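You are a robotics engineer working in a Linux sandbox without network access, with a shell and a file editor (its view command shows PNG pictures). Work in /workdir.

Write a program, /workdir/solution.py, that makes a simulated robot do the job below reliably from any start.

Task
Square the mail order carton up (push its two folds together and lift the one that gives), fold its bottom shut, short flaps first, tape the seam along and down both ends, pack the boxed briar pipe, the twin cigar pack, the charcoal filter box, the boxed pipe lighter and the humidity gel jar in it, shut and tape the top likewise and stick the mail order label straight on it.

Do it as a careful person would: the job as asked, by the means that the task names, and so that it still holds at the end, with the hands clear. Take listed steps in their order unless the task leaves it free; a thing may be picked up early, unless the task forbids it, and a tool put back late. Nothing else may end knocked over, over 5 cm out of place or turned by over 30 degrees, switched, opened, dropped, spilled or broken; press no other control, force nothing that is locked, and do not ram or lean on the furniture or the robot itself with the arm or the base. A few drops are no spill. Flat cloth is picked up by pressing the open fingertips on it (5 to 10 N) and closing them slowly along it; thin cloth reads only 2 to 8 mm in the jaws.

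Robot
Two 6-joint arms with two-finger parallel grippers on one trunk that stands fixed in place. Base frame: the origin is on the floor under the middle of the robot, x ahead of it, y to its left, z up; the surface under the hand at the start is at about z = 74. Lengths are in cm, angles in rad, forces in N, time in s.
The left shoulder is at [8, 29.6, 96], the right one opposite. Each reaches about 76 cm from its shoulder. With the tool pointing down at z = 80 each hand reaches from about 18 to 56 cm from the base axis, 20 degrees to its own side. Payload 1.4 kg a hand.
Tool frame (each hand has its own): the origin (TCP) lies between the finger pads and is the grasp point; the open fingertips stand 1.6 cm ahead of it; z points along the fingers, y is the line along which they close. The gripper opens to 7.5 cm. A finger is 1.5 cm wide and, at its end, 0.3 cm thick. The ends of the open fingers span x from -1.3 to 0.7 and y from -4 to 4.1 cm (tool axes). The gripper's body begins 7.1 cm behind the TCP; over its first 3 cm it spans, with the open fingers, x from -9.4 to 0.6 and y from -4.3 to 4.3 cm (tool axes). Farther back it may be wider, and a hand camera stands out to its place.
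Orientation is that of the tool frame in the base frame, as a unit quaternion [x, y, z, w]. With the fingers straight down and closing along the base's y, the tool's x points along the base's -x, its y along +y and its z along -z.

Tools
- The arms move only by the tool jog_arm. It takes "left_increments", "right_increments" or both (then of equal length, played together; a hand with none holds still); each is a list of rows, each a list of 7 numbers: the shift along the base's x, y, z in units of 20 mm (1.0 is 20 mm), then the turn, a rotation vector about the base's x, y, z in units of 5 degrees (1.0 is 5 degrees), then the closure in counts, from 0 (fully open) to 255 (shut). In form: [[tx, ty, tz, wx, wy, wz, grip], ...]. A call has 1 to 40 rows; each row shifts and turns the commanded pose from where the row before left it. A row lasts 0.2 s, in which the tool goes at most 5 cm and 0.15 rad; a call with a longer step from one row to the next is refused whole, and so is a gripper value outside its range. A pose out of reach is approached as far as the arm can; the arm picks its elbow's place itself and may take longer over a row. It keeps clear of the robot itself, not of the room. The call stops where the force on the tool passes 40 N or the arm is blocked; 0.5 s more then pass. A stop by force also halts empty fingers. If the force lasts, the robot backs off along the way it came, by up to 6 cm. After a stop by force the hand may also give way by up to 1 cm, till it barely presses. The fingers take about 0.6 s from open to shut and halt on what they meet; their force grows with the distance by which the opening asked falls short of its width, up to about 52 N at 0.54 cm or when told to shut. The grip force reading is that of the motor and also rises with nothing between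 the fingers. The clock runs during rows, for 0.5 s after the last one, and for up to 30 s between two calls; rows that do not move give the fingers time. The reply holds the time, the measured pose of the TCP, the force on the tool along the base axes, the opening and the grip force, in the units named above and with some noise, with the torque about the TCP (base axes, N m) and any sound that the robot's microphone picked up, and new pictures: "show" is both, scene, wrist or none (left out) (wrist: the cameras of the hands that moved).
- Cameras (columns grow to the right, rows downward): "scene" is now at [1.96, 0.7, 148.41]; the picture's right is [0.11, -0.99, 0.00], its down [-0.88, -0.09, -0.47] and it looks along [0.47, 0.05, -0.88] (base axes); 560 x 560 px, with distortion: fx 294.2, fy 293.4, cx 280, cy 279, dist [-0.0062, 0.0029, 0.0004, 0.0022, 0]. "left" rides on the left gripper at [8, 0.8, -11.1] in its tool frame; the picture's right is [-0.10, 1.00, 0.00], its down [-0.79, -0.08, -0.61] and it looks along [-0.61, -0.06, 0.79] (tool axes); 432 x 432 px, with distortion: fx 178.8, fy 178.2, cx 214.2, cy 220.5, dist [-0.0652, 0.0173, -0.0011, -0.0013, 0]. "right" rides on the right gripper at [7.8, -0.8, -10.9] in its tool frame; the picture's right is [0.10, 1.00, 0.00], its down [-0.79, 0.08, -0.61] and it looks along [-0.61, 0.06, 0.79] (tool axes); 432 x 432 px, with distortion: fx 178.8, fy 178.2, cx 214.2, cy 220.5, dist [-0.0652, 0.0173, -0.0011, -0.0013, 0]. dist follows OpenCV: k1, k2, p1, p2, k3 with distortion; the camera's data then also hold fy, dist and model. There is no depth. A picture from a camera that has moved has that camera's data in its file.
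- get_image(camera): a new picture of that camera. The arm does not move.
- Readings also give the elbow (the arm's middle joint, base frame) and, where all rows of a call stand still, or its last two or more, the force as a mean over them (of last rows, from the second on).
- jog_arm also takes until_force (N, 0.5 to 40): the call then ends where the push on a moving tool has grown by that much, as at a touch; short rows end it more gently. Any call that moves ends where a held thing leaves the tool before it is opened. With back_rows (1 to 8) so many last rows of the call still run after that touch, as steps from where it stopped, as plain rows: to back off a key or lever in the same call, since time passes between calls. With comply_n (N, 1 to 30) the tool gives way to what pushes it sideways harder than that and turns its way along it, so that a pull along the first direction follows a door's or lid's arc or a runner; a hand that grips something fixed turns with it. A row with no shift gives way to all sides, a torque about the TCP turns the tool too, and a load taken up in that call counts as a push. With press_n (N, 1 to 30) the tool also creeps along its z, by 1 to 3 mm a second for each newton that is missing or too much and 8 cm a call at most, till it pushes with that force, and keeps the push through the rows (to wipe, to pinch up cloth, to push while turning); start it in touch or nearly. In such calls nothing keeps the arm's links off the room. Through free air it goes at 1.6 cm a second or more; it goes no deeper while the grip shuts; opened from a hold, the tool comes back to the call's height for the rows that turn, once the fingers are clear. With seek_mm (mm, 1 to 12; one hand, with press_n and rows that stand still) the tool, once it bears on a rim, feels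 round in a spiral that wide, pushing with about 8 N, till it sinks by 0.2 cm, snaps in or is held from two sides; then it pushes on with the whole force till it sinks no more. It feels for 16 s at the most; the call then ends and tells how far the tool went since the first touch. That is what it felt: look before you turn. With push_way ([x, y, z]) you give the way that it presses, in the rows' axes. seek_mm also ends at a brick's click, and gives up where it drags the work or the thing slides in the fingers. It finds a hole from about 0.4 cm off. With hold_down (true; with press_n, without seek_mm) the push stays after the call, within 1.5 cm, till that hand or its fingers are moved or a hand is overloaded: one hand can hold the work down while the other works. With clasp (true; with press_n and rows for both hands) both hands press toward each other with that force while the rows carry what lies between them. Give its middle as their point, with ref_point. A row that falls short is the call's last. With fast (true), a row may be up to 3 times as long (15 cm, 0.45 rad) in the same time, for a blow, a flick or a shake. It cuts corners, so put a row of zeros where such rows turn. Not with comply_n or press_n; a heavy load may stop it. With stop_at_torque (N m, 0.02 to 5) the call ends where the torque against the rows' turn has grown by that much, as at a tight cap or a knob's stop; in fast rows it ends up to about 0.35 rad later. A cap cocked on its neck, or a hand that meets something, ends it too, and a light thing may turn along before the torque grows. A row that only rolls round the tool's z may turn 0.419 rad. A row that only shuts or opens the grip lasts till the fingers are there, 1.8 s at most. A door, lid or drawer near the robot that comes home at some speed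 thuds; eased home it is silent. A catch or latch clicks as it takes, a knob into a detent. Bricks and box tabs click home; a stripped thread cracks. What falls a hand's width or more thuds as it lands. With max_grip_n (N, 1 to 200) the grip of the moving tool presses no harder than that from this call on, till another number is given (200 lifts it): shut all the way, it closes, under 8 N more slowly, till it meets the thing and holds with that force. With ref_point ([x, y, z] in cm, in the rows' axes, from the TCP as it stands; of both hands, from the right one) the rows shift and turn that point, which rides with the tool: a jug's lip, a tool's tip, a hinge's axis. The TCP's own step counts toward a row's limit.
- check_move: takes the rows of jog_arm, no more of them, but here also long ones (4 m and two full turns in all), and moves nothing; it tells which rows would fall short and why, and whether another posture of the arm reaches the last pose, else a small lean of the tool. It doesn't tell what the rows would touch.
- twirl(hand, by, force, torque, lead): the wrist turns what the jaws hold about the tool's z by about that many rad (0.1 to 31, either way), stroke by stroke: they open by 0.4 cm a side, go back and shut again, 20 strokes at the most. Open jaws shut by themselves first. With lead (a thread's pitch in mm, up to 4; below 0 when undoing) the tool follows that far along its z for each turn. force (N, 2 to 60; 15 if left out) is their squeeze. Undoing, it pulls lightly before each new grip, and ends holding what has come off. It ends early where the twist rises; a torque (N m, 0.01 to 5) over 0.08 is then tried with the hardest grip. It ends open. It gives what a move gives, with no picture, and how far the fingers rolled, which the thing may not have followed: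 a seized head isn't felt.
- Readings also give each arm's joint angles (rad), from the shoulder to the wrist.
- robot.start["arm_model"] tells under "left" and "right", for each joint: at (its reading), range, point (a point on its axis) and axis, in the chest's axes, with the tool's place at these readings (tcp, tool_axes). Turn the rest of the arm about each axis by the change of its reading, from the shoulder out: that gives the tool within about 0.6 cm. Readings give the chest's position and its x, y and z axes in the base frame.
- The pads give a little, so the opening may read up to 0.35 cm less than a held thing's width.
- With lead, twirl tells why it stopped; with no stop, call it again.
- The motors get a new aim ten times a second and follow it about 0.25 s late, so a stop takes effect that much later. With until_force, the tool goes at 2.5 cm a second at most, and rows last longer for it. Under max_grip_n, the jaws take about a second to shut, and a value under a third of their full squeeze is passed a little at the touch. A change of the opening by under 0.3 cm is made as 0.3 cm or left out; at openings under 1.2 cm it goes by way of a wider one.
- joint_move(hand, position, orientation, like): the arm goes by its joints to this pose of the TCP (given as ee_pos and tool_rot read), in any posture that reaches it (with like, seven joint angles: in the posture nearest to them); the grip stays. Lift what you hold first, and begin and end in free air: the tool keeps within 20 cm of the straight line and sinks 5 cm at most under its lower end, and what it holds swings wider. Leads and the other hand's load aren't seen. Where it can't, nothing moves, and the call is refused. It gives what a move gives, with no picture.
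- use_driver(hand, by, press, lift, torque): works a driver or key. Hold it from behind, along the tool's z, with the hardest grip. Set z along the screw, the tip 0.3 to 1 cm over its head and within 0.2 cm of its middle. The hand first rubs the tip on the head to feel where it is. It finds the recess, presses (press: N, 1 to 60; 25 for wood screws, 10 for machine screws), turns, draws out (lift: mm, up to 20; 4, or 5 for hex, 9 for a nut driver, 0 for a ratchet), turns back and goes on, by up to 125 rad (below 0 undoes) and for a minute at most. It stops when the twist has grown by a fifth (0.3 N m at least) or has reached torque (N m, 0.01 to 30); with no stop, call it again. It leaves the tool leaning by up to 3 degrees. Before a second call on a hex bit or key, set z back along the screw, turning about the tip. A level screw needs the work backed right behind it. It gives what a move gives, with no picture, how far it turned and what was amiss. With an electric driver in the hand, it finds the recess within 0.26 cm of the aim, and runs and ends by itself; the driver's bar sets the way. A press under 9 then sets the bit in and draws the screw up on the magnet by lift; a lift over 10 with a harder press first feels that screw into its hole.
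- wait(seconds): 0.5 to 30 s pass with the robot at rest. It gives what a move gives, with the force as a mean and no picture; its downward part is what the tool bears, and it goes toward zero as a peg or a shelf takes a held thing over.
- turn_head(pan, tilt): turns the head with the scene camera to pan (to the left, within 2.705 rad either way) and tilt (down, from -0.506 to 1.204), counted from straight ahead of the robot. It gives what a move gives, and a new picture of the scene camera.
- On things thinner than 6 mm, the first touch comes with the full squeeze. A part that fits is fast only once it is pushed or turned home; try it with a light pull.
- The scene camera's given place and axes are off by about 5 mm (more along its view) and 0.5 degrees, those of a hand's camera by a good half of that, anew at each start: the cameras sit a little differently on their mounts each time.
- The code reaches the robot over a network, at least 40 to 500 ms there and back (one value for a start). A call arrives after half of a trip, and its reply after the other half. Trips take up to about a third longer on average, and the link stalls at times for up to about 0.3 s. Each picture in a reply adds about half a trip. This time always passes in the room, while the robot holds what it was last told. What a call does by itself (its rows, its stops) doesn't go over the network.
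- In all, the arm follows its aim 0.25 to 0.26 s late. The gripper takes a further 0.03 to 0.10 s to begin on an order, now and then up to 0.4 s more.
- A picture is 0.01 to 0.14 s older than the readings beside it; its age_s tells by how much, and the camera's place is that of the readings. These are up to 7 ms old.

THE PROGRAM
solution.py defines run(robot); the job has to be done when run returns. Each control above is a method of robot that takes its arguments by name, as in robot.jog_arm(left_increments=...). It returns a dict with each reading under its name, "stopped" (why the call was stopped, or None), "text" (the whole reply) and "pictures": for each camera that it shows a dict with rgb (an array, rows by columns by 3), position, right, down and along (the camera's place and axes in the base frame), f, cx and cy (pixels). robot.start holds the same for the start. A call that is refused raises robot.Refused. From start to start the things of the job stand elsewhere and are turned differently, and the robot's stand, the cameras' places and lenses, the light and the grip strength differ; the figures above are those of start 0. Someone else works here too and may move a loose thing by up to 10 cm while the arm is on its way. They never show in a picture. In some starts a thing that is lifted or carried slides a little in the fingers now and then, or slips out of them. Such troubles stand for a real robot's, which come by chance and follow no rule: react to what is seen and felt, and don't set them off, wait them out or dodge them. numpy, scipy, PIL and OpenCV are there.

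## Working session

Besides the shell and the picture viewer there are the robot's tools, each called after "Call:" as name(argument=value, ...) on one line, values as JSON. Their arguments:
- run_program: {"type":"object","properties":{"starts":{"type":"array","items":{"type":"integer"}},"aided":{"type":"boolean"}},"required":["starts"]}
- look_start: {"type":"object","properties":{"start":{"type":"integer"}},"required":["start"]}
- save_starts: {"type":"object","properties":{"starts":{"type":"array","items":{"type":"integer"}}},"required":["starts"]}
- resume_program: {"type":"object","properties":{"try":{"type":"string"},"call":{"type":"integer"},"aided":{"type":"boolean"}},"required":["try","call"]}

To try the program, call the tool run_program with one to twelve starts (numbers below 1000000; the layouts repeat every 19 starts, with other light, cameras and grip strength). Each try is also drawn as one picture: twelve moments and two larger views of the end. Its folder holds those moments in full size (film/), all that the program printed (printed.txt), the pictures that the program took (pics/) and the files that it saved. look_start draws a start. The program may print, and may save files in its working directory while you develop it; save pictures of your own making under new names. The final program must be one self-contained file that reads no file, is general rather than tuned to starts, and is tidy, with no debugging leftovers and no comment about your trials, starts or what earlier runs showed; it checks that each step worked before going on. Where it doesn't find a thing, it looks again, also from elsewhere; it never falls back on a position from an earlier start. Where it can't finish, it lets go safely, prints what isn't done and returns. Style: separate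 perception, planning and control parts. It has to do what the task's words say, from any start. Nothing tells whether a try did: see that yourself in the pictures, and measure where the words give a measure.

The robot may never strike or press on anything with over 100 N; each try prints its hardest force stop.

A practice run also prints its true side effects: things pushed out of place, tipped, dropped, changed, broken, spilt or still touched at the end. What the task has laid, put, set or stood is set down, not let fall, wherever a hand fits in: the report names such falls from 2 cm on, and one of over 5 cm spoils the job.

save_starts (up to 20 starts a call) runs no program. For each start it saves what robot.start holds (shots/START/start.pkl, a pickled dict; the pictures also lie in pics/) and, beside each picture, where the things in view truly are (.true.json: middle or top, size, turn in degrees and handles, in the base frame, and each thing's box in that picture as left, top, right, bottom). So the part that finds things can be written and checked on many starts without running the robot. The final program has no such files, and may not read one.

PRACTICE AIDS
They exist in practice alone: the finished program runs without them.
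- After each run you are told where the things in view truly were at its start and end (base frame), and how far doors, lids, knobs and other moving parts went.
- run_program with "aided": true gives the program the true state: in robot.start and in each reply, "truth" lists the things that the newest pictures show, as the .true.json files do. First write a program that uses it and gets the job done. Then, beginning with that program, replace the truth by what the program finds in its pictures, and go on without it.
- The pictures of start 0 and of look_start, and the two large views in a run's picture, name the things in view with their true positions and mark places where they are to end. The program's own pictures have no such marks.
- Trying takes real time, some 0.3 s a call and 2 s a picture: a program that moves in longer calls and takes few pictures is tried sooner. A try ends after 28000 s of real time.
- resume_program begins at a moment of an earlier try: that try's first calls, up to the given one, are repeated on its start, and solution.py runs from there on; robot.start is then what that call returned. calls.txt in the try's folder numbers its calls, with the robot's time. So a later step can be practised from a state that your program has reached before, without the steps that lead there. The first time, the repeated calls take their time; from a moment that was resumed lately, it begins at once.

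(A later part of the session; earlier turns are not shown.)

Call:
run_program(starts=[0,1,2,3,4,5,6,7,8,9], aided=true)

```text
start 0: the program ran to its end; ended at 13 s after 6 calls; force stops 0; side effects: none; picture: runs/055_start0/film.png
truly, at the start (base frame, cm): mail order carton middle [42.8, -0.1, 74.2], turned -88.0 degrees; boxed briar pipe middle [44.4, 19.7, 75.9], turned -165.0 degrees; mail order carton inside top [38.4, -0.3, 82.8], turned -88.0 degrees; twin cigar pack middle [31.8, 36.4, 75.3], turned -160.0 degrees; charcoal filter box middle [23.6, 16.2, 75.7], turned -39.0 degrees; boxed pipe lighter middle [40.1, 27.8, 75.4], turned -156.0 degrees; humidity gel jar middle [32.1, 24.3, 75.9], turned -75.0 degrees; mail order label middle [65.2, -36.1, 81.5], turned -83.0 degrees; mail order carton back bottom flap middle [33.9, -17.4, 75.2], turned to 0.0 degrees (shut 90.0, open 0.0); mail order carton front bottom flap middle [33.4, -0.4, 74.2], turned to 0.0 degrees (shut 90.0, open 0.0); mail order carton left bottom flap middle [33.7, 3.6, 74.9], turned to 0.0 degrees (shut 90.0, open 0.0); mail order carton left wall middle [42.7, 3.9, 74.9], turned to 2.0 degrees (shut 90.0, open 0.0); mail order carton back wall middle [43.3, -17.1, 75.2], turned to 178.0 degrees (shut 90.0, open 0.0); mail order carton left top flap middle [51.7, 4.1, 74.9], turned to 0.0 degrees (shut 90.0, open 0.0); mail order carton back top flap middle [52.7, -16.9, 75.2], turned to 0.0 degrees (shut 90.0, open 0.0); mail order carton front top flap middle [52.2, 0.1, 74.2], turned to 0.0 degrees (shut 90.0, open 0.0)
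truly, at the end (base frame, cm): boxed briar pipe middle [44.4, 19.7, 75.9], turned -165.0 degrees; mail order carton inside top [38.4, -0.3, 82.8], turned -88.0 degrees; twin cigar pack middle [31.8, 36.4, 75.3], turned -160.0 degrees; charcoal filter box middle [23.6, 16.2, 75.7], turned -39.0 degrees; boxed pipe lighter middle [40.1, 27.8, 75.4], turned -156.0 degrees; humidity gel jar middle [32.1, 24.3, 75.9], turned -75.0 degrees; mail order label middle [65.2, -36.1, 81.5], turned -83.0 degrees; mail order carton left bottom flap middle [33.7, 3.6, 74.9], turned to 0.0 degrees (shut 90.0, open 0.0); mail order carton front bottom flap middle [33.4, -0.4, 74.2], turned to 0.0 degrees (shut 90.0, open 0.0); mail order carton left wall middle [42.7, 3.9, 74.9], turned to 2.0 degrees (shut 90.0, open 0.0); mail order carton back bottom flap middle [33.9, -17.4, 75.2], turned to 0.0 degrees (shut 90.0, open 0.0); mail order carton left top flap middle [51.7, 4.1, 74.9], turned to 0.0 degrees (shut 90.0, open 0.0); mail order carton front top flap middle [52.2, 0.1, 74.2], turned to 0.0 degrees (shut 90.0, open 0.0); mail order carton back wall middle [43.3, -17.1, 75.2], turned to 178.0 degrees (shut 90.0, open 0.0); red tape gun middle [44.3, -56.9, 76.9], turned 4.0 degrees; mail order carton back top flap middle [52.7, -16.9, 75.2], turned to 0.0 degrees (shut 90.0, open 0.0)
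truly, parts that move: mail order carton back bottom flap turns from 90 (shut) to 0 (open) degrees: 0 at the start, 0 to 0 on the way, 0 at the end; mail order carton front bottom flap turns from 90 (shut) to 0 (open) degrees: 0 at the start, 0 to 0 on the way, 0 at the end; mail order carton left bottom flap turns from 90 (shut) to 0 (open) degrees: 0 at the start, 0 to 0 on the way, 0 at the end; mail order carton left wall turns from 90 (shut) to 0 (open) degrees: 2 at the start, 2 to 2 on the way, 2 at the end; mail order carton back wall turns from 90 (shut) to 0 (open) degrees: 178 at the start, 178 to 178 on the way, 178 at the end; mail order carton left top flap turns from 90 (shut) to 0 (open) degrees: 0 at the start, 0 to 0 on the way, 0 at the end; mail order carton back top flap turns from 90 (shut) to 0 (open) degrees: 0 at the start, 0 to 0 on the way, 0 at the end; mail order carton front top flap turns from 90 (shut) to 0 (open) degrees: 0 at the start, 0 to 0 on the way, 0 at the end

start 1: the program ran to its end; ended at 14 s after 6 calls; force stops 0; side effects: none; picture: runs/055_start1/film.png
truly, at the start (base frame, cm): mail order carton middle [35.7, -12.4, 74.2], turned -98.0 degrees; boxed briar pipe middle [61.5, 14.1, 75.9], turned -130.0 degrees; mail order carton inside top [31.3, -11.8, 82.8], turned -98.0 degrees; twin cigar pack middle [44.8, 16.9, 75.3], turned 67.0 degrees; charcoal filter box middle [33.7, 3.7, 75.7], turned -7.0 degrees; boxed pipe lighter middle [34.4, 25.0, 75.4], turned -48.0 degrees; humidity gel jar middle [25.3, 9.3, 75.9], turned -55.0 degrees; mail order label middle [47.4, -50.9, 81.5], turned -98.0 degrees; mail order carton back wall middle [33.3, -29.2, 75.2], turned to 178.0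 degrees (shut 90.0, open 0.0); mail order carton back bottom flap middle [24.0, -27.9, 75.2], turned to 0.0 degrees (shut 90.0, open 0.0); mail order carton back top flap middle [42.6, -30.6, 75.2], turned to 0.0 degrees (shut 90.0, open 0.0); mail order carton front bottom flap middle [26.4, -11.1, 74.2], turned to 0.0 degrees (shut 90.0, open 0.0); mail order carton left wall middle [36.3, -8.4, 74.9], turned to 2.0 degrees (shut 90.0, open 0.0); mail order carton left bottom flap middle [27.4, -7.2, 74.9], turned to 0.0 degrees (shut 90.0, open 0.0); mail order carton front top flap middle [45.0, -13.7, 74.2], turned to 0.0 degrees (shut 90.0, open 0.0); mail order carton left top flap middle [45.2, -9.7, 74.9], turned to 0.0 degrees (shut 90.0, open 0.0)
truly, at the end (base frame, cm): boxed briar pipe middle [61.5, 14.1, 75.9], turned -130.0 degrees; mail order carton inside top [31.3, -11.8, 82.8], turned -98.0 degrees; twin cigar pack middle [44.8, 16.9, 75.3], turned 67.0 degrees; charcoal filter box middle [33.7, 3.7, 75.7], turned -7.0 degrees; boxed pipe lighter middle [34.4, 25.0, 75.4], turned -48.0 degrees; humidity gel jar middle [25.3, 9.3, 75.9], turned -55.0 degrees; mail order label middle [47.4, -50.9, 81.5], turned -98.0 degrees; mail order carton left bottom flap middle [27.4, -7.2, 74.9], turned to 0.0 degrees (shut 90.0, open 0.0); mail order carton left wall middle [36.3, -8.4, 74.9], turned to 2.0 degrees (shut 90.0, open 0.0); mail order carton front bottom flap middle [26.4, -11.1, 74.2], turned to 0.0 degrees (shut 90.0, open 0.0); mail order carton left top flap middle [45.2, -9.7, 74.9], turned to 0.0 degrees (shut 90.0, open 0.0); mail order carton back wall middle [33.3, -29.2, 75.2], turned to 178.0 degrees (shut 90.0, open 0.0); mail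 order carton back top flap middle [42.6, -30.6, 75.2], turned to 0.0 degrees (shut 90.0, open 0.0); mail order carton front top flap middle [45.0, -13.7, 74.2], turned to 0.0 degrees (shut 90.0, open 0.0); mail order carton back bottom flap middle [24.0, -27.9, 75.2], turned to 0.0 degrees (shut 90.0, open 0.0); label feeder middle [49.9, -51.3, 77.7], turned -98.0 degrees
truly, parts that move: mail order carton back wall turns from 90 (shut) to 0 (open) degrees: 178 at the start, 178 to 178 on the way, 178 at the end; mail order carton back bottom flap turns from 90 (shut) to 0 (open) degrees: 0 at the start, 0 to 0 on the way, 0 at the end; mail order carton back top flap turns from 90 (shut) to 0 (open) degrees: 0 at the start, 0 to 0 on the way, 0 at the end; mail order carton front bottom flap turns from 90 (shut) to 0 (open) degrees: 0 at the start, 0 to 0 on the way, 0 at the end; mail order carton left wall turns from 90 (shut) to 0 (open) degrees: 2 at the start, 2 to 2 on the way, 2 at the end; mail order carton left bottom flap turns from 90 (shut) to 0 (open) degrees: 0 at the start, 0 to 0 on the way, 0 at the end; mail order carton front top flap turns from 90 (shut) to 0 (open) degrees: 0 at the start, 0 to 0 on the way, 0 at the end; mail order carton left top flap turns from 90 (shut) to 0 (open) degrees: 0 at the start, 0 to 0 on the way, 0 at the end

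start 2: the program ran to its end; ended at 13 s after 6 calls; force stops 0; side effects: none; picture: runs/055_start2/film.png
truly, at the start (base frame, cm): mail order carton middle [47.9, -8.3, 74.2], turned -83.0 degrees; boxed briar pipe middle [69.9, 3.8, 75.9], turned -16.0 degrees; mail order carton inside top [43.5, -8.9, 82.8], turned -83.0 degrees; twin cigar pack middle [54.0, 27.5, 75.3], turned -89.0 degrees; charcoal filter box middle [52.2, 12.1, 75.7], turned -156.0 degrees; boxed pipe lighter middle [38.0, 33.1, 75.4], turned -171.0 degrees; humidity gel jar middle [42.4, 9.7, 75.9], turned 122.0 degrees; mail order label middle [70.1, -32.8, 81.5], turned -85.0 degrees; mail order carton left bottom flap middle [38.5, -5.5, 74.9], turned to 0.0 degrees (shut 90.0, open 0.0); mail order carton front bottom flap middle [38.6, -9.5, 74.2], turned to 0.0 degrees (shut 90.0, open 0.0); mail order carton back bottom flap middle [40.8, -26.4, 75.2], turned to 0.0 degrees (shut 90.0, open 0.0); mail order carton left wall middle [47.4, -4.3, 74.9], turned to 2.0 degrees (shut 90.0, open 0.0); mail order carton back wall middle [50.1, -25.1, 75.2], turned to 178.0 degrees (shut 90.0, open 0.0); mail order carton left top flap middle [56.3, -3.2, 74.9], turned to 0.0 degrees (shut 90.0, open 0.0); mail order carton front top flap middle [57.2, -7.1, 74.2], turned to 0.0 degrees (shut 90.0, open 0.0); mail order carton back top flap middle [59.4, -23.9, 75.2], turned to 0.0 degrees (shut 90.0, open 0.0)
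truly, at the end (base frame, cm): mail order carton middle [47.9, -8.3, 74.2], turned -83.0 degrees; boxed briar pipe middle [69.9, 3.8, 75.9], turned -16.0 degrees; mail order carton inside top [43.5, -8.9, 82.8], turned -83.0 degrees; twin cigar pack middle [54.0, 27.5, 75.3], turned -89.0 degrees; charcoal filter box middle [52.2, 12.1, 75.7], turned -156.0 degrees; boxed pipe lighter middle [38.0, 33.1, 75.4], turned -171.0 degrees; humidity gel jar middle [42.4, 9.7, 75.9], turned 122.0 degrees; mail order label middle [70.1, -32.8, 81.5], turned -85.0 degrees; mail order carton left bottom flap middle [38.5, -5.5, 74.9], turned to 0.0 degrees (shut 90.0, open 0.0); mail order carton front bottom flap middle [38.6, -9.5, 74.2], turned to 0.0 degrees (shut 90.0, open 0.0); mail order carton left wall middle [47.4, -4.3, 74.9], turned to 2.0 degrees (shut 90.0, open 0.0); mail order carton back bottom flap middle [40.8, -26.4, 75.2], turned to 0.0 degrees (shut 90.0, open 0.0); mail order carton left top flap middle [56.3, -3.2, 74.9], turned to 0.0 degrees (shut 90.0, open 0.0); mail order carton back wall middle [50.1, -25.1, 75.2], turned to 178.0 degrees (shut 90.0, open 0.0); mail order carton front top flap middle [57.2, -7.1, 74.2], turned to 0.0 degrees (shut 90.0, open 0.0); red tape gun middle [56.3, -48.2, 76.9], turned 15.0 degrees
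truly, parts that move: mail order carton left bottom flap turns from 90 (shut) to 0 (open) degrees: 0 at the start, 0 to 0 on the way, 0 at the end; mail order carton front bottom flap turns from 90 (shut) to 0 (open) degrees: 0 at the start, 0 to 0 on the way, 0 at the end; mail order carton back bottom flap turns from 90 (shut) to 0 (open) degrees: 0 at the start, 0 to 0 on the way, 0 at the end; mail order carton left wall turns from 90 (shut) to 0 (open) degrees: 2 at the start, 2 to 2 on the way, 2 at the end; mail order carton back wall turns from 90 (shut) to 0 (open) degrees: 178 at the start, 178 to 178 on the way, 178 at the end; mail order carton left top flap turns from 90 (shut) to 0 (open) degrees: 0 at the start, 0 to 0 on the way, 0 at the end; mail order carton front top flap turns from 90 (shut) to 0 (open) degrees: 0 at the start, 0 to 0 on the way, 0 at the end; mail order carton back top flap turns from 90 (shut) to 0 (open) degrees: 0 at the start, 0 to 0 on the way, 0 at the end

start 3: the program ran to its end; ended at 13 s after 6 calls; force stops 0; side effects: none; picture: runs/055_start3/film.png
truly, at the start (base frame, cm): mail order carton middle [35.8, -1.9, 74.2], turned -74.0 degrees; boxed briar pipe middle [60.2, 18.3, 75.9], turned -73.0 degrees; mail order carton inside top [31.5, -3.1, 82.8], turned -74.0 degrees; twin cigar pack middle [45.4, 31.7, 75.3], turned -93.0 degrees; charcoal filter box middle [27.0, 17.0, 75.7], turned -42.0 degrees; boxed pipe lighter middle [34.5, 32.0, 75.4], turned -76.0 degrees; humidity gel jar middle [25.4, 28.4, 75.9], turned 32.0 degrees; mail order label middle [70.6, -31.0, 81.5], turned -67.0 degrees; mail order carton front bottom flap middle [26.8, -4.5, 74.2], turned to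 0.0 degrees (shut 90.0, open 0.0); mail order carton left bottom flap middle [26.0, -0.6, 74.9], turned to 0.0 degrees (shut 90.0, open 0.0); mail order carton left wall middle [34.7, 2.0, 74.9], turned to 2.0 degrees (shut 90.0, open 0.0); mail order carton back bottom flap middle [31.6, -20.8, 75.2], turned to 0.0 degrees (shut 90.0, open 0.0); mail order carton back wall middle [40.6, -18.2, 75.2], turned to 178.0 degrees (shut 90.0, open 0.0); mail order carton left top flap middle [43.3, 4.5, 74.9], turned to 0.0 degrees (shut 90.0, open 0.0); mail order carton front top flap middle [44.8, 0.8, 74.2], turned to 0.0 degrees (shut 90.0, open 0.0); mail order carton back top flap middle [49.6, -15.5, 75.2], turned to 0.0 degrees (shut 90.0, open 0.0)
truly, at the end (base frame, cm): mail order carton middle [35.8, -1.9, 74.2], turned -74.0 degrees; boxed briar pipe middle [60.2, 18.3, 75.9], turned -73.0 degrees; mail order carton inside top [31.5, -3.1, 82.8], turned -74.0 degrees; twin cigar pack middle [45.4, 31.7, 75.3], turned -93.0 degrees; charcoal filter box middle [27.0, 17.0, 75.7], turned -42.0 degrees; boxed pipe lighter middle [34.5, 32.0, 75.4], turned -76.0 degrees; humidity gel jar middle [25.4, 28.4, 75.9], turned 32.0 degrees; mail order label middle [70.6, -31.0, 81.5], turned -67.0 degrees; mail order carton left bottom flap middle [26.0, -0.6, 74.9], turned to 0.0 degrees (shut 90.0, open 0.0); mail order carton left wall middle [34.7, 2.0, 74.9], turned to 2.0 degrees (shut 90.0, open 0.0); mail order carton front bottom flap middle [26.8, -4.5, 74.2], turned to 0.0 degrees (shut 90.0, open 0.0); mail order carton left top flap middle [43.3, 4.5, 74.9], turned to 0.0 degrees (shut 90.0, open 0.0); mail order carton front top flap middle [44.8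, 0.8, 74.2], turned to 0.0 degrees (shut 90.0, open 0.0); mail order carton back bottom flap middle [31.6, -20.8, 75.2], turned to 0.0 degrees (shut 90.0, open 0.0); mail order carton back wall middle [40.6, -18.2, 75.2], turned to 178.0 degrees (shut 90.0, open 0.0); red tape gun middle [48.6, -38.0, 76.9], turned 15.0 degrees
truly, parts that move: mail order carton front bottom flap turns from 90 (shut) to 0 (open) degrees: 0 at the start, 0 to 0 on the way, 0 at the end; mail order carton left bottom flap turns from 90 (shut) to 0 (open) degrees: 0 at the start, 0 to 0 on the way, 0 at the end; mail order carton left wall turns from 90 (shut) to 0 (open) degrees: 2 at the start, 2 to 2 on the way, 2 at the end; mail order carton back bottom flap turns from 90 (shut) to 0 (open) degrees: 0 at the start, 0 to 0 on the way, 0 at the end; mail order carton back wall turns from 90 (shut) to 0 (open) degrees: 178 at the start, 178 to 178 on the way, 178 at the end; mail order carton left top flap turns from 90 (shut) to 0 (open) degrees: 0 at the start, 0 to 0 on the way, 0 at the end; mail order carton front top flap turns from 90 (shut) to 0 (open) degrees: 0 at the start, 0 to 0 on the way, 0 at the end; mail order carton back top flap turns from 90 (shut) to 0 (open) degrees: 0 at the start, 0 to 0 on the way, 0 at the end

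start 4: the program ran to its end; ended at 12 s after 6 calls; force stops 0; side effects: none; picture: runs/055_start4/film.png
truly, at the start (base frame, cm): mail order carton middle [36.9, -7.0, 74.2], turned -103.0 degrees; boxed briar pipe middle [62.3, 22.0, 75.9], turned -152.0 degrees; mail order carton inside top [32.6, -6.0, 82.8], turned -103.0 degrees; twin cigar pack middle [48.9, 15.9, 75.3], turned -107.0 degrees; charcoal filter box middle [63.4, 7.5, 75.7], turned -89.0 degrees; boxed pipe lighter middle [50.1, 30.6, 75.4], turned 0.0 degrees; humidity gel jar middle [39.5, 21.4, 75.9], turned 48.0 degrees; mail order label middle [45.2, -46.4, 81.5], turned -103.0 degrees; mail order carton front bottom flap middle [27.8, -4.9, 74.2], turned to 0.0 degrees (shut 90.0, open 0.0); mail order carton left bottom flap middle [29.1, -1.1, 74.9], turned to 0.0 degrees (shut 90.0, open 0.0); mail order carton left wall middle [37.8, -3.1, 74.9], turned to 2.0 degrees (shut 90.0, open 0.0); mail order carton back bottom flap middle [23.9, -21.4, 75.2], turned to 0.0 degrees (shut 90.0, open 0.0); mail order carton back wall middle [33.1, -23.6, 75.2], turned to 178.0 degrees (shut 90.0, open 0.0); mail order carton front top flap middle [46.1, -9.1, 74.2], turned to 0.0 degrees (shut 90.0, open 0.0); mail order carton left top flap middle [46.6, -5.1, 74.9], turned to 0.0 degrees (shut 90.0, open 0.0); mail order carton back top flap middle [42.2, -25.7, 75.2], turned to 0.0 degrees (shut 90.0, open 0.0)
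truly, at the end (base frame, cm): boxed briar pipe middle [62.3, 22.0, 75.9], turned -152.0 degrees; mail order carton inside top [32.6, -6.0, 82.8], turned -103.0 degrees; twin cigar pack middle [48.9, 15.9, 75.3], turned -107.0 degrees; charcoal filter box middle [63.4, 7.5, 75.7], turned -89.0 degrees; boxed pipe lighter middle [50.1, 30.6, 75.4], turned 0.0 degrees; humidity gel jar middle [39.5, 21.4, 75.9], turned 48.0 degrees; mail order label middle [45.2, -46.4, 81.5], turned -103.0 degrees; mail order carton left bottom flap middle [29.1, -1.1, 74.9], turned to 0.0 degrees (shut 90.0, open 0.0); mail order carton front bottom flap middle [27.8, -4.9, 74.2], turned to 0.0 degrees (shut 90.0, open 0.0); mail order carton left wall middle [37.8, -3.1, 74.9], turned to 2.0 degrees (shut 90.0, open 0.0); mail order carton left top flap middle [46.6, -5.1, 74.9], turned to 0.0 degrees (shut 90.0, open 0.0); mail order carton front top flap middle [46.1, -9.1, 74.2], turned to 0.0 degrees (shut 90.0, open 0.0); label feeder middle [47.8, -47.0, 77.7], turned -103.0 degrees; mail order carton back top flap middle [42.2, -25.7, 75.2], turned to 0.0 degrees (shut 90.0, open 0.0); mail order carton back wall middle [33.1, -23.6, 75.2], turned to 178.0 degrees (shut 90.0, open 0.0); mail order carton back bottom flap middle [23.9, -21.4, 75.2], turned to 0.0 degrees (shut 90.0, open 0.0)
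truly, parts that move: mail order carton front bottom flap turns from 90 (shut) to 0 (open) degrees: 0 at the start, 0 to 0 on the way, 0 at the end; mail order carton left bottom flap turns from 90 (shut) to 0 (open) degrees: 0 at the start, 0 to 0 on the way, 0 at the end; mail order carton left wall turns from 90 (shut) to 0 (open) degrees: 2 at the start, 2 to 2 on the way, 2 at the end; mail order carton back bottom flap turns from 90 (shut) to 0 (open) degrees: 0 at the start, 0 to 0 on the way, 0 at the end; mail order carton back wall turns from 90 (shut) to 0 (open) degrees: 178 at the start, 178 to 178 on the way, 178 at the end; mail order carton front top flap turns from 90 (shut) to 0 (open) degrees: 0 at the start, 0 to 0 on the way, 0 at the end; mail order carton left top flap turns from 90 (shut) to 0 (open) degrees: 0 at the start, 0 to 0 on the way, 0 at the end; mail order carton back top flap turns from 90 (shut) to 0 (open) degrees: 0 at the start, 0 to 0 on the way, 0 at the end

start 5: the program ran to its end; ended at 12 s after 6 calls; force stops 0; side effects: none; picture: runs/055_start5/film.png
truly, at the start (base frame, cm): mail order carton middle [45.3, -7.8, 74.2], turned -57.0 degrees; boxed briar pipe middle [66.0, 13.5, 75.9], turned 26.0 degrees; mail order carton inside top [41.6, -10.2, 82.8], turned -57.0 degrees; twin cigar pack middle [51.7, 20.7, 75.3], turned -76.0 degrees; charcoal filter box middle [44.1, 13.9, 75.7], turned -75.0 degrees; boxed pipe lighter middle [60.3, 28.6, 75.4], turned -11.0 degrees; humidity gel jar middle [33.8, 15.0, 75.9], turned 126.0 degrees; mail order label middle [74.2, -41.8, 81.5], turned -95.0 degrees; mail order carton left bottom flap middle [35.6, -9.4, 74.9], turned to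 0.0 degrees (shut 90.0, open 0.0); mail order carton front bottom flap middle [37.5, -12.9, 74.2], turned to 0.0 degrees (shut 90.0, open 0.0); mail order carton left wall middle [43.1, -4.4, 74.9], turned to 2.0 degrees (shut 90.0, open 0.0); mail order carton back bottom flap middle [46.8, -27.1, 75.2], turned to 0.0 degrees (shut 90.0, open 0.0); mail order carton left top flap middle [50.6, 0.5, 74.9], turned to 0.0 degrees (shut 90.0, open 0.0); mail order carton front top flap middle [53.2, -2.6, 74.2], turned to 0.0 degrees (shut 90.0, open 0.0); mail order carton back wall middle [54.7, -22.0, 75.2], turned to 178.0 degrees (shut 90.0, open 0.0); mail order carton back top flap middle [62.5, -16.8, 75.2], turned to 0.0 degrees (shut 90.0, open 0.0)
truly, at the end (base frame, cm): mail order carton middle [45.3, -7.8, 74.2], turned -57.0 degrees; boxed briar pipe middle [66.0, 13.5, 75.9], turned 26.0 degrees; mail order carton inside top [41.6, -10.2, 82.8], turned -57.0 degrees; twin cigar pack middle [51.7, 20.7, 75.3], turned -76.0 degrees; charcoal filter box middle [44.1, 13.9, 75.7], turned -75.0 degrees; boxed pipe lighter middle [60.3, 28.6, 75.4], turned -11.0 degrees; humidity gel jar middle [33.8, 15.0, 75.9], turned 126.0 degrees; mail order label middle [74.2, -41.8, 81.5], turned -95.0 degrees; mail order carton left bottom flap middle [35.6, -9.4, 74.9], turned to 0.0 degrees (shut 90.0, open 0.0); mail order carton left wall middle [43.1, -4.4, 74.9], turned to 2.0 degrees (shut 90.0, open 0.0); mail order carton front bottom flap middle [37.5, -12.9, 74.2], turned to 0.0 degrees (shut 90.0, open 0.0); mail order carton left top flap middle [50.6, 0.5, 74.9], turned to 0.0 degrees (shut 90.0, open 0.0); mail order carton front top flap middle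 [53.2, -2.6, 74.2], turned to 0.0 degrees (shut 90.0, open 0.0); mail order carton back bottom flap middle [46.8, -27.1, 75.2], turned to 0.0 degrees (shut 90.0, open 0.0); mail order carton back wall middle [54.7, -22.0, 75.2], turned to 178.0 degrees (shut 90.0, open 0.0)
truly, parts that move: mail order carton left bottom flap turns from 90 (shut) to 0 (open) degrees: 0 at the start, 0 to 0 on the way, 0 at the end; mail order carton front bottom flap turns from 90 (shut) to 0 (open) degrees: 0 at the start, 0 to 0 on the way, 0 at the end; mail order carton left wall turns from 90 (shut) to 0 (open) degrees: 2 at the start, 2 to 2 on the way, 2 at the end; mail order carton back bottom flap turns from 90 (shut) to 0 (open) degrees: 0 at the start, 0 to 0 on the way, 0 at the end; mail order carton left top flap turns from 90 (shut) to 0 (open) degrees: 0 at the start, 0 to 0 on the way, 0 at the end; mail order carton front top flap turns from 90 (shut) to 0 (open) degrees: 0 at the start, 0 to 0 on the way, 0 at the end; mail order carton back wall turns from 90 (shut) to 0 (open) degrees: 178 at the start, 178 to 178 on the way, 178 at the end; mail order carton back top flap turns from 90 (shut) to 0 (open) degrees: 0 at the start, 0 to 0 on the way, 0 at the end

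start 6: the program ran to its end; ended at 16 s after 6 calls; force stops 0; side effects: none; picture: runs/055_start6/film.png
truly, at the start (base frame, cm): mail order carton middle [47.5, -6.1, 74.2], turned -66.0 degrees; boxed briar pipe middle [71.6, 19.8, 75.9], turned 85.0 degrees; mail order carton inside top [43.4, -7.9, 82.8], turned -66.0 degrees; twin cigar pack middle [68.7, -0.6, 75.3], turned 82.0 degrees; charcoal filter box middle [52.1, 18.3, 75.7], turned -137.0 degrees; boxed pipe lighter middle [41.7, 35.7, 75.4], turned 104.0 degrees; humidity gel jar middle [51.3, 30.2, 75.9], turned -9.0 degrees; mail order label middle [66.1, -38.1, 81.5], turned -120.0 degrees; mail order carton right bottom flap middle [47.6, -28.9, 74.5], turned to -0.0 degrees (shut 90.0, open 0.0); mail order carton back bottom flap middle [45.7, -25.4, 75.2], turned to 0.0 degrees (shut 90.0, open 0.0); red tape gun middle [54.0, -56.3, 76.9], turned -16.0 degrees
truly, at the end (base frame, cm): mail order carton middle [47.5, -6.1, 74.2], turned -66.0 degrees; boxed briar pipe middle [71.6, 19.8, 75.9], turned 85.0 degrees; mail order carton inside top [43.4, -7.9, 82.8], turned -66.0 degrees; twin cigar pack middle [68.7, -0.6, 75.3], turned 82.0 degrees; charcoal filter box middle [52.1, 18.3, 75.7], turned -137.0 degrees; boxed pipe lighter middle [41.7, 35.7, 75.4], turned 104.0 degrees; humidity gel jar middle [51.3, 30.2, 75.9], turned -9.0 degrees; mail order label middle [66.1, -38.1, 81.5], turned -120.0 degrees; mail order carton left bottom flap middle [37.6, -6.0, 74.9], turned to 0.0 degrees (shut 90.0, open 0.0); mail order carton front bottom flap middle [38.9, -9.8, 74.2], turned to 0.0 degrees (shut 90.0, open 0.0); mail order carton left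 wall middle [45.9, -2.4, 74.9], turned to 2.0 degrees (shut 90.0, open 0.0); mail order carton left top flap middle [54.1, 1.2, 74.9], turned to 0.0 degrees (shut 90.0, open 0.0); mail order carton back bottom flap middle [45.7, -25.4, 75.2], turned to 0.0 degrees (shut 90.0, open 0.0); mail order carton front top flap middle [56.1, -2.3, 74.2], turned to 0.0 degrees (shut 90.0, open 0.0); mail order carton back wall middle [54.3, -21.6, 75.2], turned to 178.0 degrees (shut 90.0, open 0.0)
truly, parts that move: mail order carton right bottom flap turns from 90 (shut) to 0 (open) degrees: -0 at the start, -0 to -0 on the way, -0 at the end; mail order carton back bottom flap turns from 90 (shut) to 0 (open) degrees: 0 at the start, 0 to 0 on the way, 0 at the end; mail order carton front bottom flap turns from 90 (shut) to 0 (open) degrees: 0 at the start, 0 to 0 on the way, 0 at the end; mail order carton left bottom flap turns from 90 (shut) to 0 (open) degrees: 0 at the start, 0 to 0 on the way, 0 at the end; mail order carton back wall turns from 90 (shut) to 0 (open) degrees: 178 at the start, 178 to 178 on the way, 178 at the end; mail order carton left wall turns from 90 (shut) to 0 (open) degrees: 2 at the start, 2 to 2 on the way, 2 at the end; mail order carton left top flap turns from 90 (shut) to 0 (open) degrees: 0 at the start, 0 to 0 on the way, 0 at the end; mail order carton back top flap turns from 90 (shut) to 0 (open) degrees: 0 at the start, 0 to 0 on the way, 0 at the end

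start 7: the program ran to its end; ended at 12 s after 6 calls; force stops 0; side effects: none; picture: runs/055_start7/film.png
truly, at the start (base frame, cm): mail order carton middle [43.3, -2.9, 74.2], turned -72.0 degrees; boxed briar pipe middle [60.4, 32.0, 75.9], turned 88.0 degrees; mail order carton inside top [39.0, -4.2, 82.8], turned -72.0 degrees; twin cigar pack middle [49.2, 29.6, 75.3], turned -72.0 degrees; charcoal filter box middle [37.8, 15.9, 75.7], turned -33.0 degrees; boxed pipe lighter middle [60.4, 17.6, 75.4], turned 57.0 degrees; humidity gel jar middle [37.4, 25.6, 75.9], turned 74.0 degrees; mail order label middle [68.3, -33.8, 81.5], turned -103.0 degrees; mail order carton front bottom flap middle [34.4, -5.7, 74.2], turned to 0.0 degrees (shut 90.0, open 0.0); mail order carton left bottom flap middle [33.5, -1.8, 74.9], turned to 0.0 degrees (shut 90.0, open 0.0); mail order carton back bottom flap middle [39.5, -21.9, 75.2], turned to 0.0 degrees (shut 90.0, open 0.0); mail order carton left wall middle [42.1, 1.0, 74.9], turned to 2.0 degrees (shut 90.0, open 0.0); mail order carton back wall middle [48.4, -19.1, 75.2], turned to 178.0 degrees (shut 90.0, open 0.0); mail order carton front top flap middle [52.3, 0.0, 74.2], turned to 0.0 degrees (shut 90.0, open 0.0); mail order carton left top flap middle [50.7, 3.7, 74.9], turned to 0.0 degrees (shut 90.0, open 0.0); mail order carton back top flap middle [57.4, -16.2, 75.2], turned to 0.0 degrees (shut 90.0, open 0.0)
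truly, at the end (base frame, cm): mail order carton middle [43.3, -2.9, 74.2], turned -72.0 degrees; boxed briar pipe middle [60.4, 32.0, 75.9], turned 88.0 degrees; mail order carton inside top [39.0, -4.2, 82.8], turned -72.0 degrees; twin cigar pack middle [49.2, 29.6, 75.3], turned -72.0 degrees; charcoal filter box middle [37.8, 15.9, 75.7], turned -33.0 degrees; boxed pipe lighter middle [60.4, 17.6, 75.4], turned 57.0 degrees; humidity gel jar middle [37.4, 25.6, 75.9], turned 74.0 degrees; mail order label middle [68.3, -33.8, 81.5], turned -103.0 degrees; mail order carton left bottom flap middle [33.5, -1.8, 74.9], turned to 0.0 degrees (shut 90.0, open 0.0); mail order carton front bottom flap middle [34.4, -5.7, 74.2], turned to 0.0 degrees (shut 90.0, open 0.0); mail order carton left wall middle [42.1, 1.0, 74.9], turned to 2.0 degrees (shut 90.0, open 0.0); mail order carton left top flap middle [50.7, 3.7, 74.9], turned to 0.0 degrees (shut 90.0, open 0.0); mail order carton front top flap middle [52.3, 0.0, 74.2], turned to 0.0 degrees (shut 90.0, open 0.0); mail order carton back bottom flap middle [39.5, -21.9, 75.2], turned to 0.0 degrees (shut 90.0, open 0.0); mail order carton back wall middle [48.4, -19.1, 75.2], turned to 178.0 degrees (shut 90.0, open 0.0); red tape gun middle [51.3, -52.1, 76.9], turned 12.0 degrees
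truly, parts that move: mail order carton front bottom flap turns from 90 (shut) to 0 (open) degrees: 0 at the start, 0 to 0 on the way, 0 at the end; mail order carton left bottom flap turns from 90 (shut) to 0 (open) degrees: 0 at the start, 0 to 0 on the way, 0 at the end; mail order carton back bottom flap turns from 90 (shut) to 0 (open) degrees: 0 at the start, 0 to 0 on the way, 0 at the end; mail order carton left wall turns from 90 (shut) to 0 (open) degrees: 2 at the start, 2 to 2 on the way, 2 at the end; mail order carton back wall turns from 90 (shut) to 0 (open) degrees: 178 at the start, 178 to 178 on the way, 178 at the end; mail order carton front top flap turns from 90 (shut) to 0 (open) degrees: 0 at the start, 0 to 0 on the way, 0 at the end; mail order carton left top flap turns from 90 (shut) to 0 (open) degrees: 0 at the start, 0 to 0 on the way, 0 at the end; mail order carton back top flap turns from 90 (shut) to 0 (open) degrees: 0 at the start, 0 to 0 on the way, 0 at the end

start 8: the program ran to its end; ended at 13 s after 6 calls; force stops 0; side effects: none; picture: runs/055_start8/film.png
truly, at the start (base frame, cm): boxed briar pipe middle [67.5, 20.6, 75.9], turned 70.0 degrees; mail order carton inside top [37.9, 0.8, 82.8], turned -102.0 degrees; twin cigar pack middle [57.3, 33.3, 75.3], turned -64.0 degrees; charcoal filter box middle [67.0, -2.5, 75.7], turned -136.0 degrees; boxed pipe lighter middle [43.1, 29.0, 75.4], turned -3.0 degrees; humidity gel jar middle [42.1, 19.1, 75.9], turned 162.0 degrees; mail order label middle [60.5, -36.8, 81.5], turned -101.0 degrees; mail order carton back bottom flap middle [29.5, -14.8, 75.2], turned to 0.0 degrees (shut 90.0, open 0.0); mail order carton left bottom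 flap middle [34.3, 5.6, 74.9], turned to 0.0 degrees (shut 90.0, open 0.0); mail order carton front bottom flap middle [33.1, 1.8, 74.2], turned to 0.0 degrees (shut 90.0, open 0.0); mail order carton back wall middle [38.7, -16.8, 75.2], turned to 178.0 degrees (shut 90.0, open 0.0); mail order carton left wall middle [43.1, 3.8, 74.9], turned to 2.0 degrees (shut 90.0, open 0.0); mail order carton back top flap middle [47.9, -18.7, 75.2], turned to 0.0 degrees (shut 90.0, open 0.0); mail order carton left top flap middle [51.9, 1.9, 74.9], turned to 0.0 degrees (shut 90.0, open 0.0); mail order carton front top flap middle [51.5, -2.1, 74.2], turned to 0.0 degrees (shut 90.0, open 0.0)
truly, at the end (base frame, cm): boxed briar pipe middle [67.5, 20.6, 75.9], turned 70.0 degrees; mail order carton inside top [37.9, 0.8, 82.8], turned -102.0 degrees; twin cigar pack middle [57.3, 33.3, 75.3], turned -64.0 degrees; charcoal filter box middle [67.0, -2.5, 75.7], turned -136.0 degrees; boxed pipe lighter middle [43.1, 29.0, 75.4], turned -3.0 degrees; humidity gel jar middle [42.1, 19.1, 75.9], turned 162.0 degrees; mail order label middle [60.5, -36.8, 81.5], turned -101.0 degrees; mail order carton left bottom flap middle [34.3, 5.6, 74.9], turned to 0.0 degrees (shut 90.0, open 0.0); mail order carton front bottom flap middle [33.1, 1.8, 74.2], turned to 0.0 degrees (shut 90.0, open 0.0); mail order carton left wall middle [43.1, 3.8, 74.9], turned to 2.0 degrees (shut 90.0, open 0.0); mail order carton back bottom flap middle [29.5, -14.8, 75.2], turned to 0.0 degrees (shut 90.0, open 0.0); mail order carton left top flap middle [51.9, 1.9, 74.9], turned to 0.0 degrees (shut 90.0, open 0.0); mail order carton back wall middle [38.7, -16.8, 75.2], turned to 178.0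 degrees (shut 90.0, open 0.0); mail order carton front top flap middle [51.5, -2.1, 74.2], turned to 0.0 degrees (shut 90.0, open 0.0); mail order carton back top flap middle [47.9, -18.7, 75.2], turned to 0.0 degrees (shut 90.0, open 0.0); red tape gun middle [50.4, -54.5, 76.9], turned -3.0 degrees
truly, parts that move: mail order carton back bottom flap turns from 90 (shut) to 0 (open) degrees: 0 at the start, 0 to 0 on the way, 0 at the end; mail order carton left bottom flap turns from 90 (shut) to 0 (open) degrees: 0 at the start, 0 to 0 on the way, 0 at the end; mail order carton front bottom flap turns from 90 (shut) to 0 (open) degrees: 0 at the start, 0 to 0 on the way, 0 at the end; mail order carton back wall turns from 90 (shut) to 0 (open) degrees: 178 at the start, 178 to 178 on the way, 178 at the end; mail order carton left wall turns from 90 (shut) to 0 (open) degrees: 2 at the start, 2 to 2 on the way, 2 at the end; mail order carton back top flap turns from 90 (shut) to 0 (open) degrees: 0 at the start, 0 to 0 on the way, 0 at the end; mail order carton left top flap turns from 90 (shut) to 0 (open) degrees: 0 at the start, 0 to 0 on the way, 0 at the end; mail order carton front top flap turns from 90 (shut) to 0 (open) degrees: 0 at the start, 0 to 0 on the way, 0 at the end

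start 9: the program ran to its end; ended at 14 s after 6 calls; force stops 0; side effects: none; picture: runs/055_start9/film.png
truly, at the start (base frame, cm): mail order carton middle [37.0, 3.4, 74.2], turned -98.0 degrees; boxed briar pipe middle [58.5, 10.2, 75.9], turned -84.0 degrees; mail order carton inside top [32.6, 4.0, 82.8], turned -98.0 degrees; twin cigar pack middle [38.0, 39.1, 75.3], turned -84.0 degrees; charcoal filter box middle [46.7, 32.5, 75.7], turned 101.0 degrees; boxed pipe lighter middle [58.4, 27.5, 75.4], turned 21.0 degrees; humidity gel jar middle [27.9, 29.9, 75.9], turned -30.0 degrees; mail order label middle [48.9, -35.1, 81.5], turned -98.0 degrees; red tape gun middle [32.0, -47.0, 76.9], turned 2.0 degrees; label feeder middle [51.5, -35.4, 77.7], turned -98.0 degrees; mail order carton right wall middle [34.2, -17.4, 74.5], turned to 2.0 degrees (shut 90.0, open 0.0); mail order carton right bottom flap middle [25.2, -16.2, 74.5], turned to -0.0 degrees (shut 90.0, open 0.0); mail order carton back wall middle [34.7, -13.4, 75.2], turned to 178.0 degrees (shut 90.0, open 0.0); mail order carton back bottom flap middle [25.4, -12.1, 75.2], turned to 0.0 degrees (shut 90.0, open 0.0); mail order carton back top flap middle [44.0, -14.7, 75.2], turned to 0.0 degrees (shut 90.0, open 0.0)
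truly, at the end (base frame, cm): boxed briar pipe middle [58.5, 10.2, 75.9], turned -84.0 degrees; mail order carton inside top [32.6, 4.0, 82.8], turned -98.0 degrees; twin cigar pack middle [38.0, 39.1, 75.3], turned -84.0 degrees; charcoal filter box middle [46.7, 32.5, 75.7], turned 101.0 degrees; boxed pipe lighter middle [58.4, 27.5, 75.4], turned 21.0 degrees; humidity gel jar middle [27.9, 29.9, 75.9], turned -30.0 degrees; mail order label middle [48.9, -35.1, 81.5], turned -98.0 degrees; mail order carton left bottom flap middle [28.7, 8.6, 74.9], turned to 0.0 degrees (shut 90.0, open 0.0); mail order carton front bottom flap middle [27.7, 4.7, 74.2], turned to 0.0 degrees (shut 90.0, open 0.0); mail order carton left wall middle [37.6, 7.4, 74.9], turned to 2.0 degrees (shut 90.0, open 0.0); mail order carton back bottom flap middle [25.4, -12.1, 75.2], turned to 0.0 degrees (shut 90.0, open 0.0); mail order carton left top flap middle [46.5, 6.1, 74.9], turned to 0.0 degrees (shut 90.0, open 0.0); mail order carton front top flap middle [46.3, 2.1, 74.2], turned to 0.0 degrees (shut 90.0, open 0.0); mail order carton back wall middle [34.7, -13.4, 75.2], turned to 178.0 degrees (shut 90.0, open 0.0); red tape gun middle [32.0, -47.0, 76.9], turned 2.0 degrees; label feeder middle [51.5, -35.4, 77.7], turned -98.0 degrees
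truly, parts that move: mail order carton right wall turns from 90 (shut) to 0 (open) degrees: 2 at the start, 2 to 2 on the way, 2 at the end; mail order carton right bottom flap turns from 90 (shut) to 0 (open) degrees: -0 at the start, -0 to -0 on the way, -0 at the end; mail order carton back wall turns from 90 (shut) to 0 (open) degrees: 178 at the start, 178 to 178 on the way, 178 at the end; mail order carton back bottom flap turns from 90 (shut) to 0 (open) degrees: 0 at the start, 0 to 0 on the way, 0 at the end; mail order carton back top flap turns from 90 (shut) to 0 (open) degrees: 0 at the start, 0 to 0 on the way, 0 at the end; mail order carton left bottom flap turns from 90 (shut) to 0 (open) degrees: 0 at the start, 0 to 0 on the way, 0 at the end; mail order carton left wall turns from 90 (shut) to 0 (open) degrees: 2 at the start, 2 to 2 on the way, 2 at the end; mail order carton front bottom flap turns from 90 (shut) to 0 (open) degrees: 0 at the start, 0 to 0 on the way, 0 at the end
```

```bash
cd /workdir; ls runs | tail -11
```

```text
054_start9
055_start0
055_start1
055_start2
055_start3
055_start4
055_start5
055_start6
055_start7
055_start8
055_start9
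```

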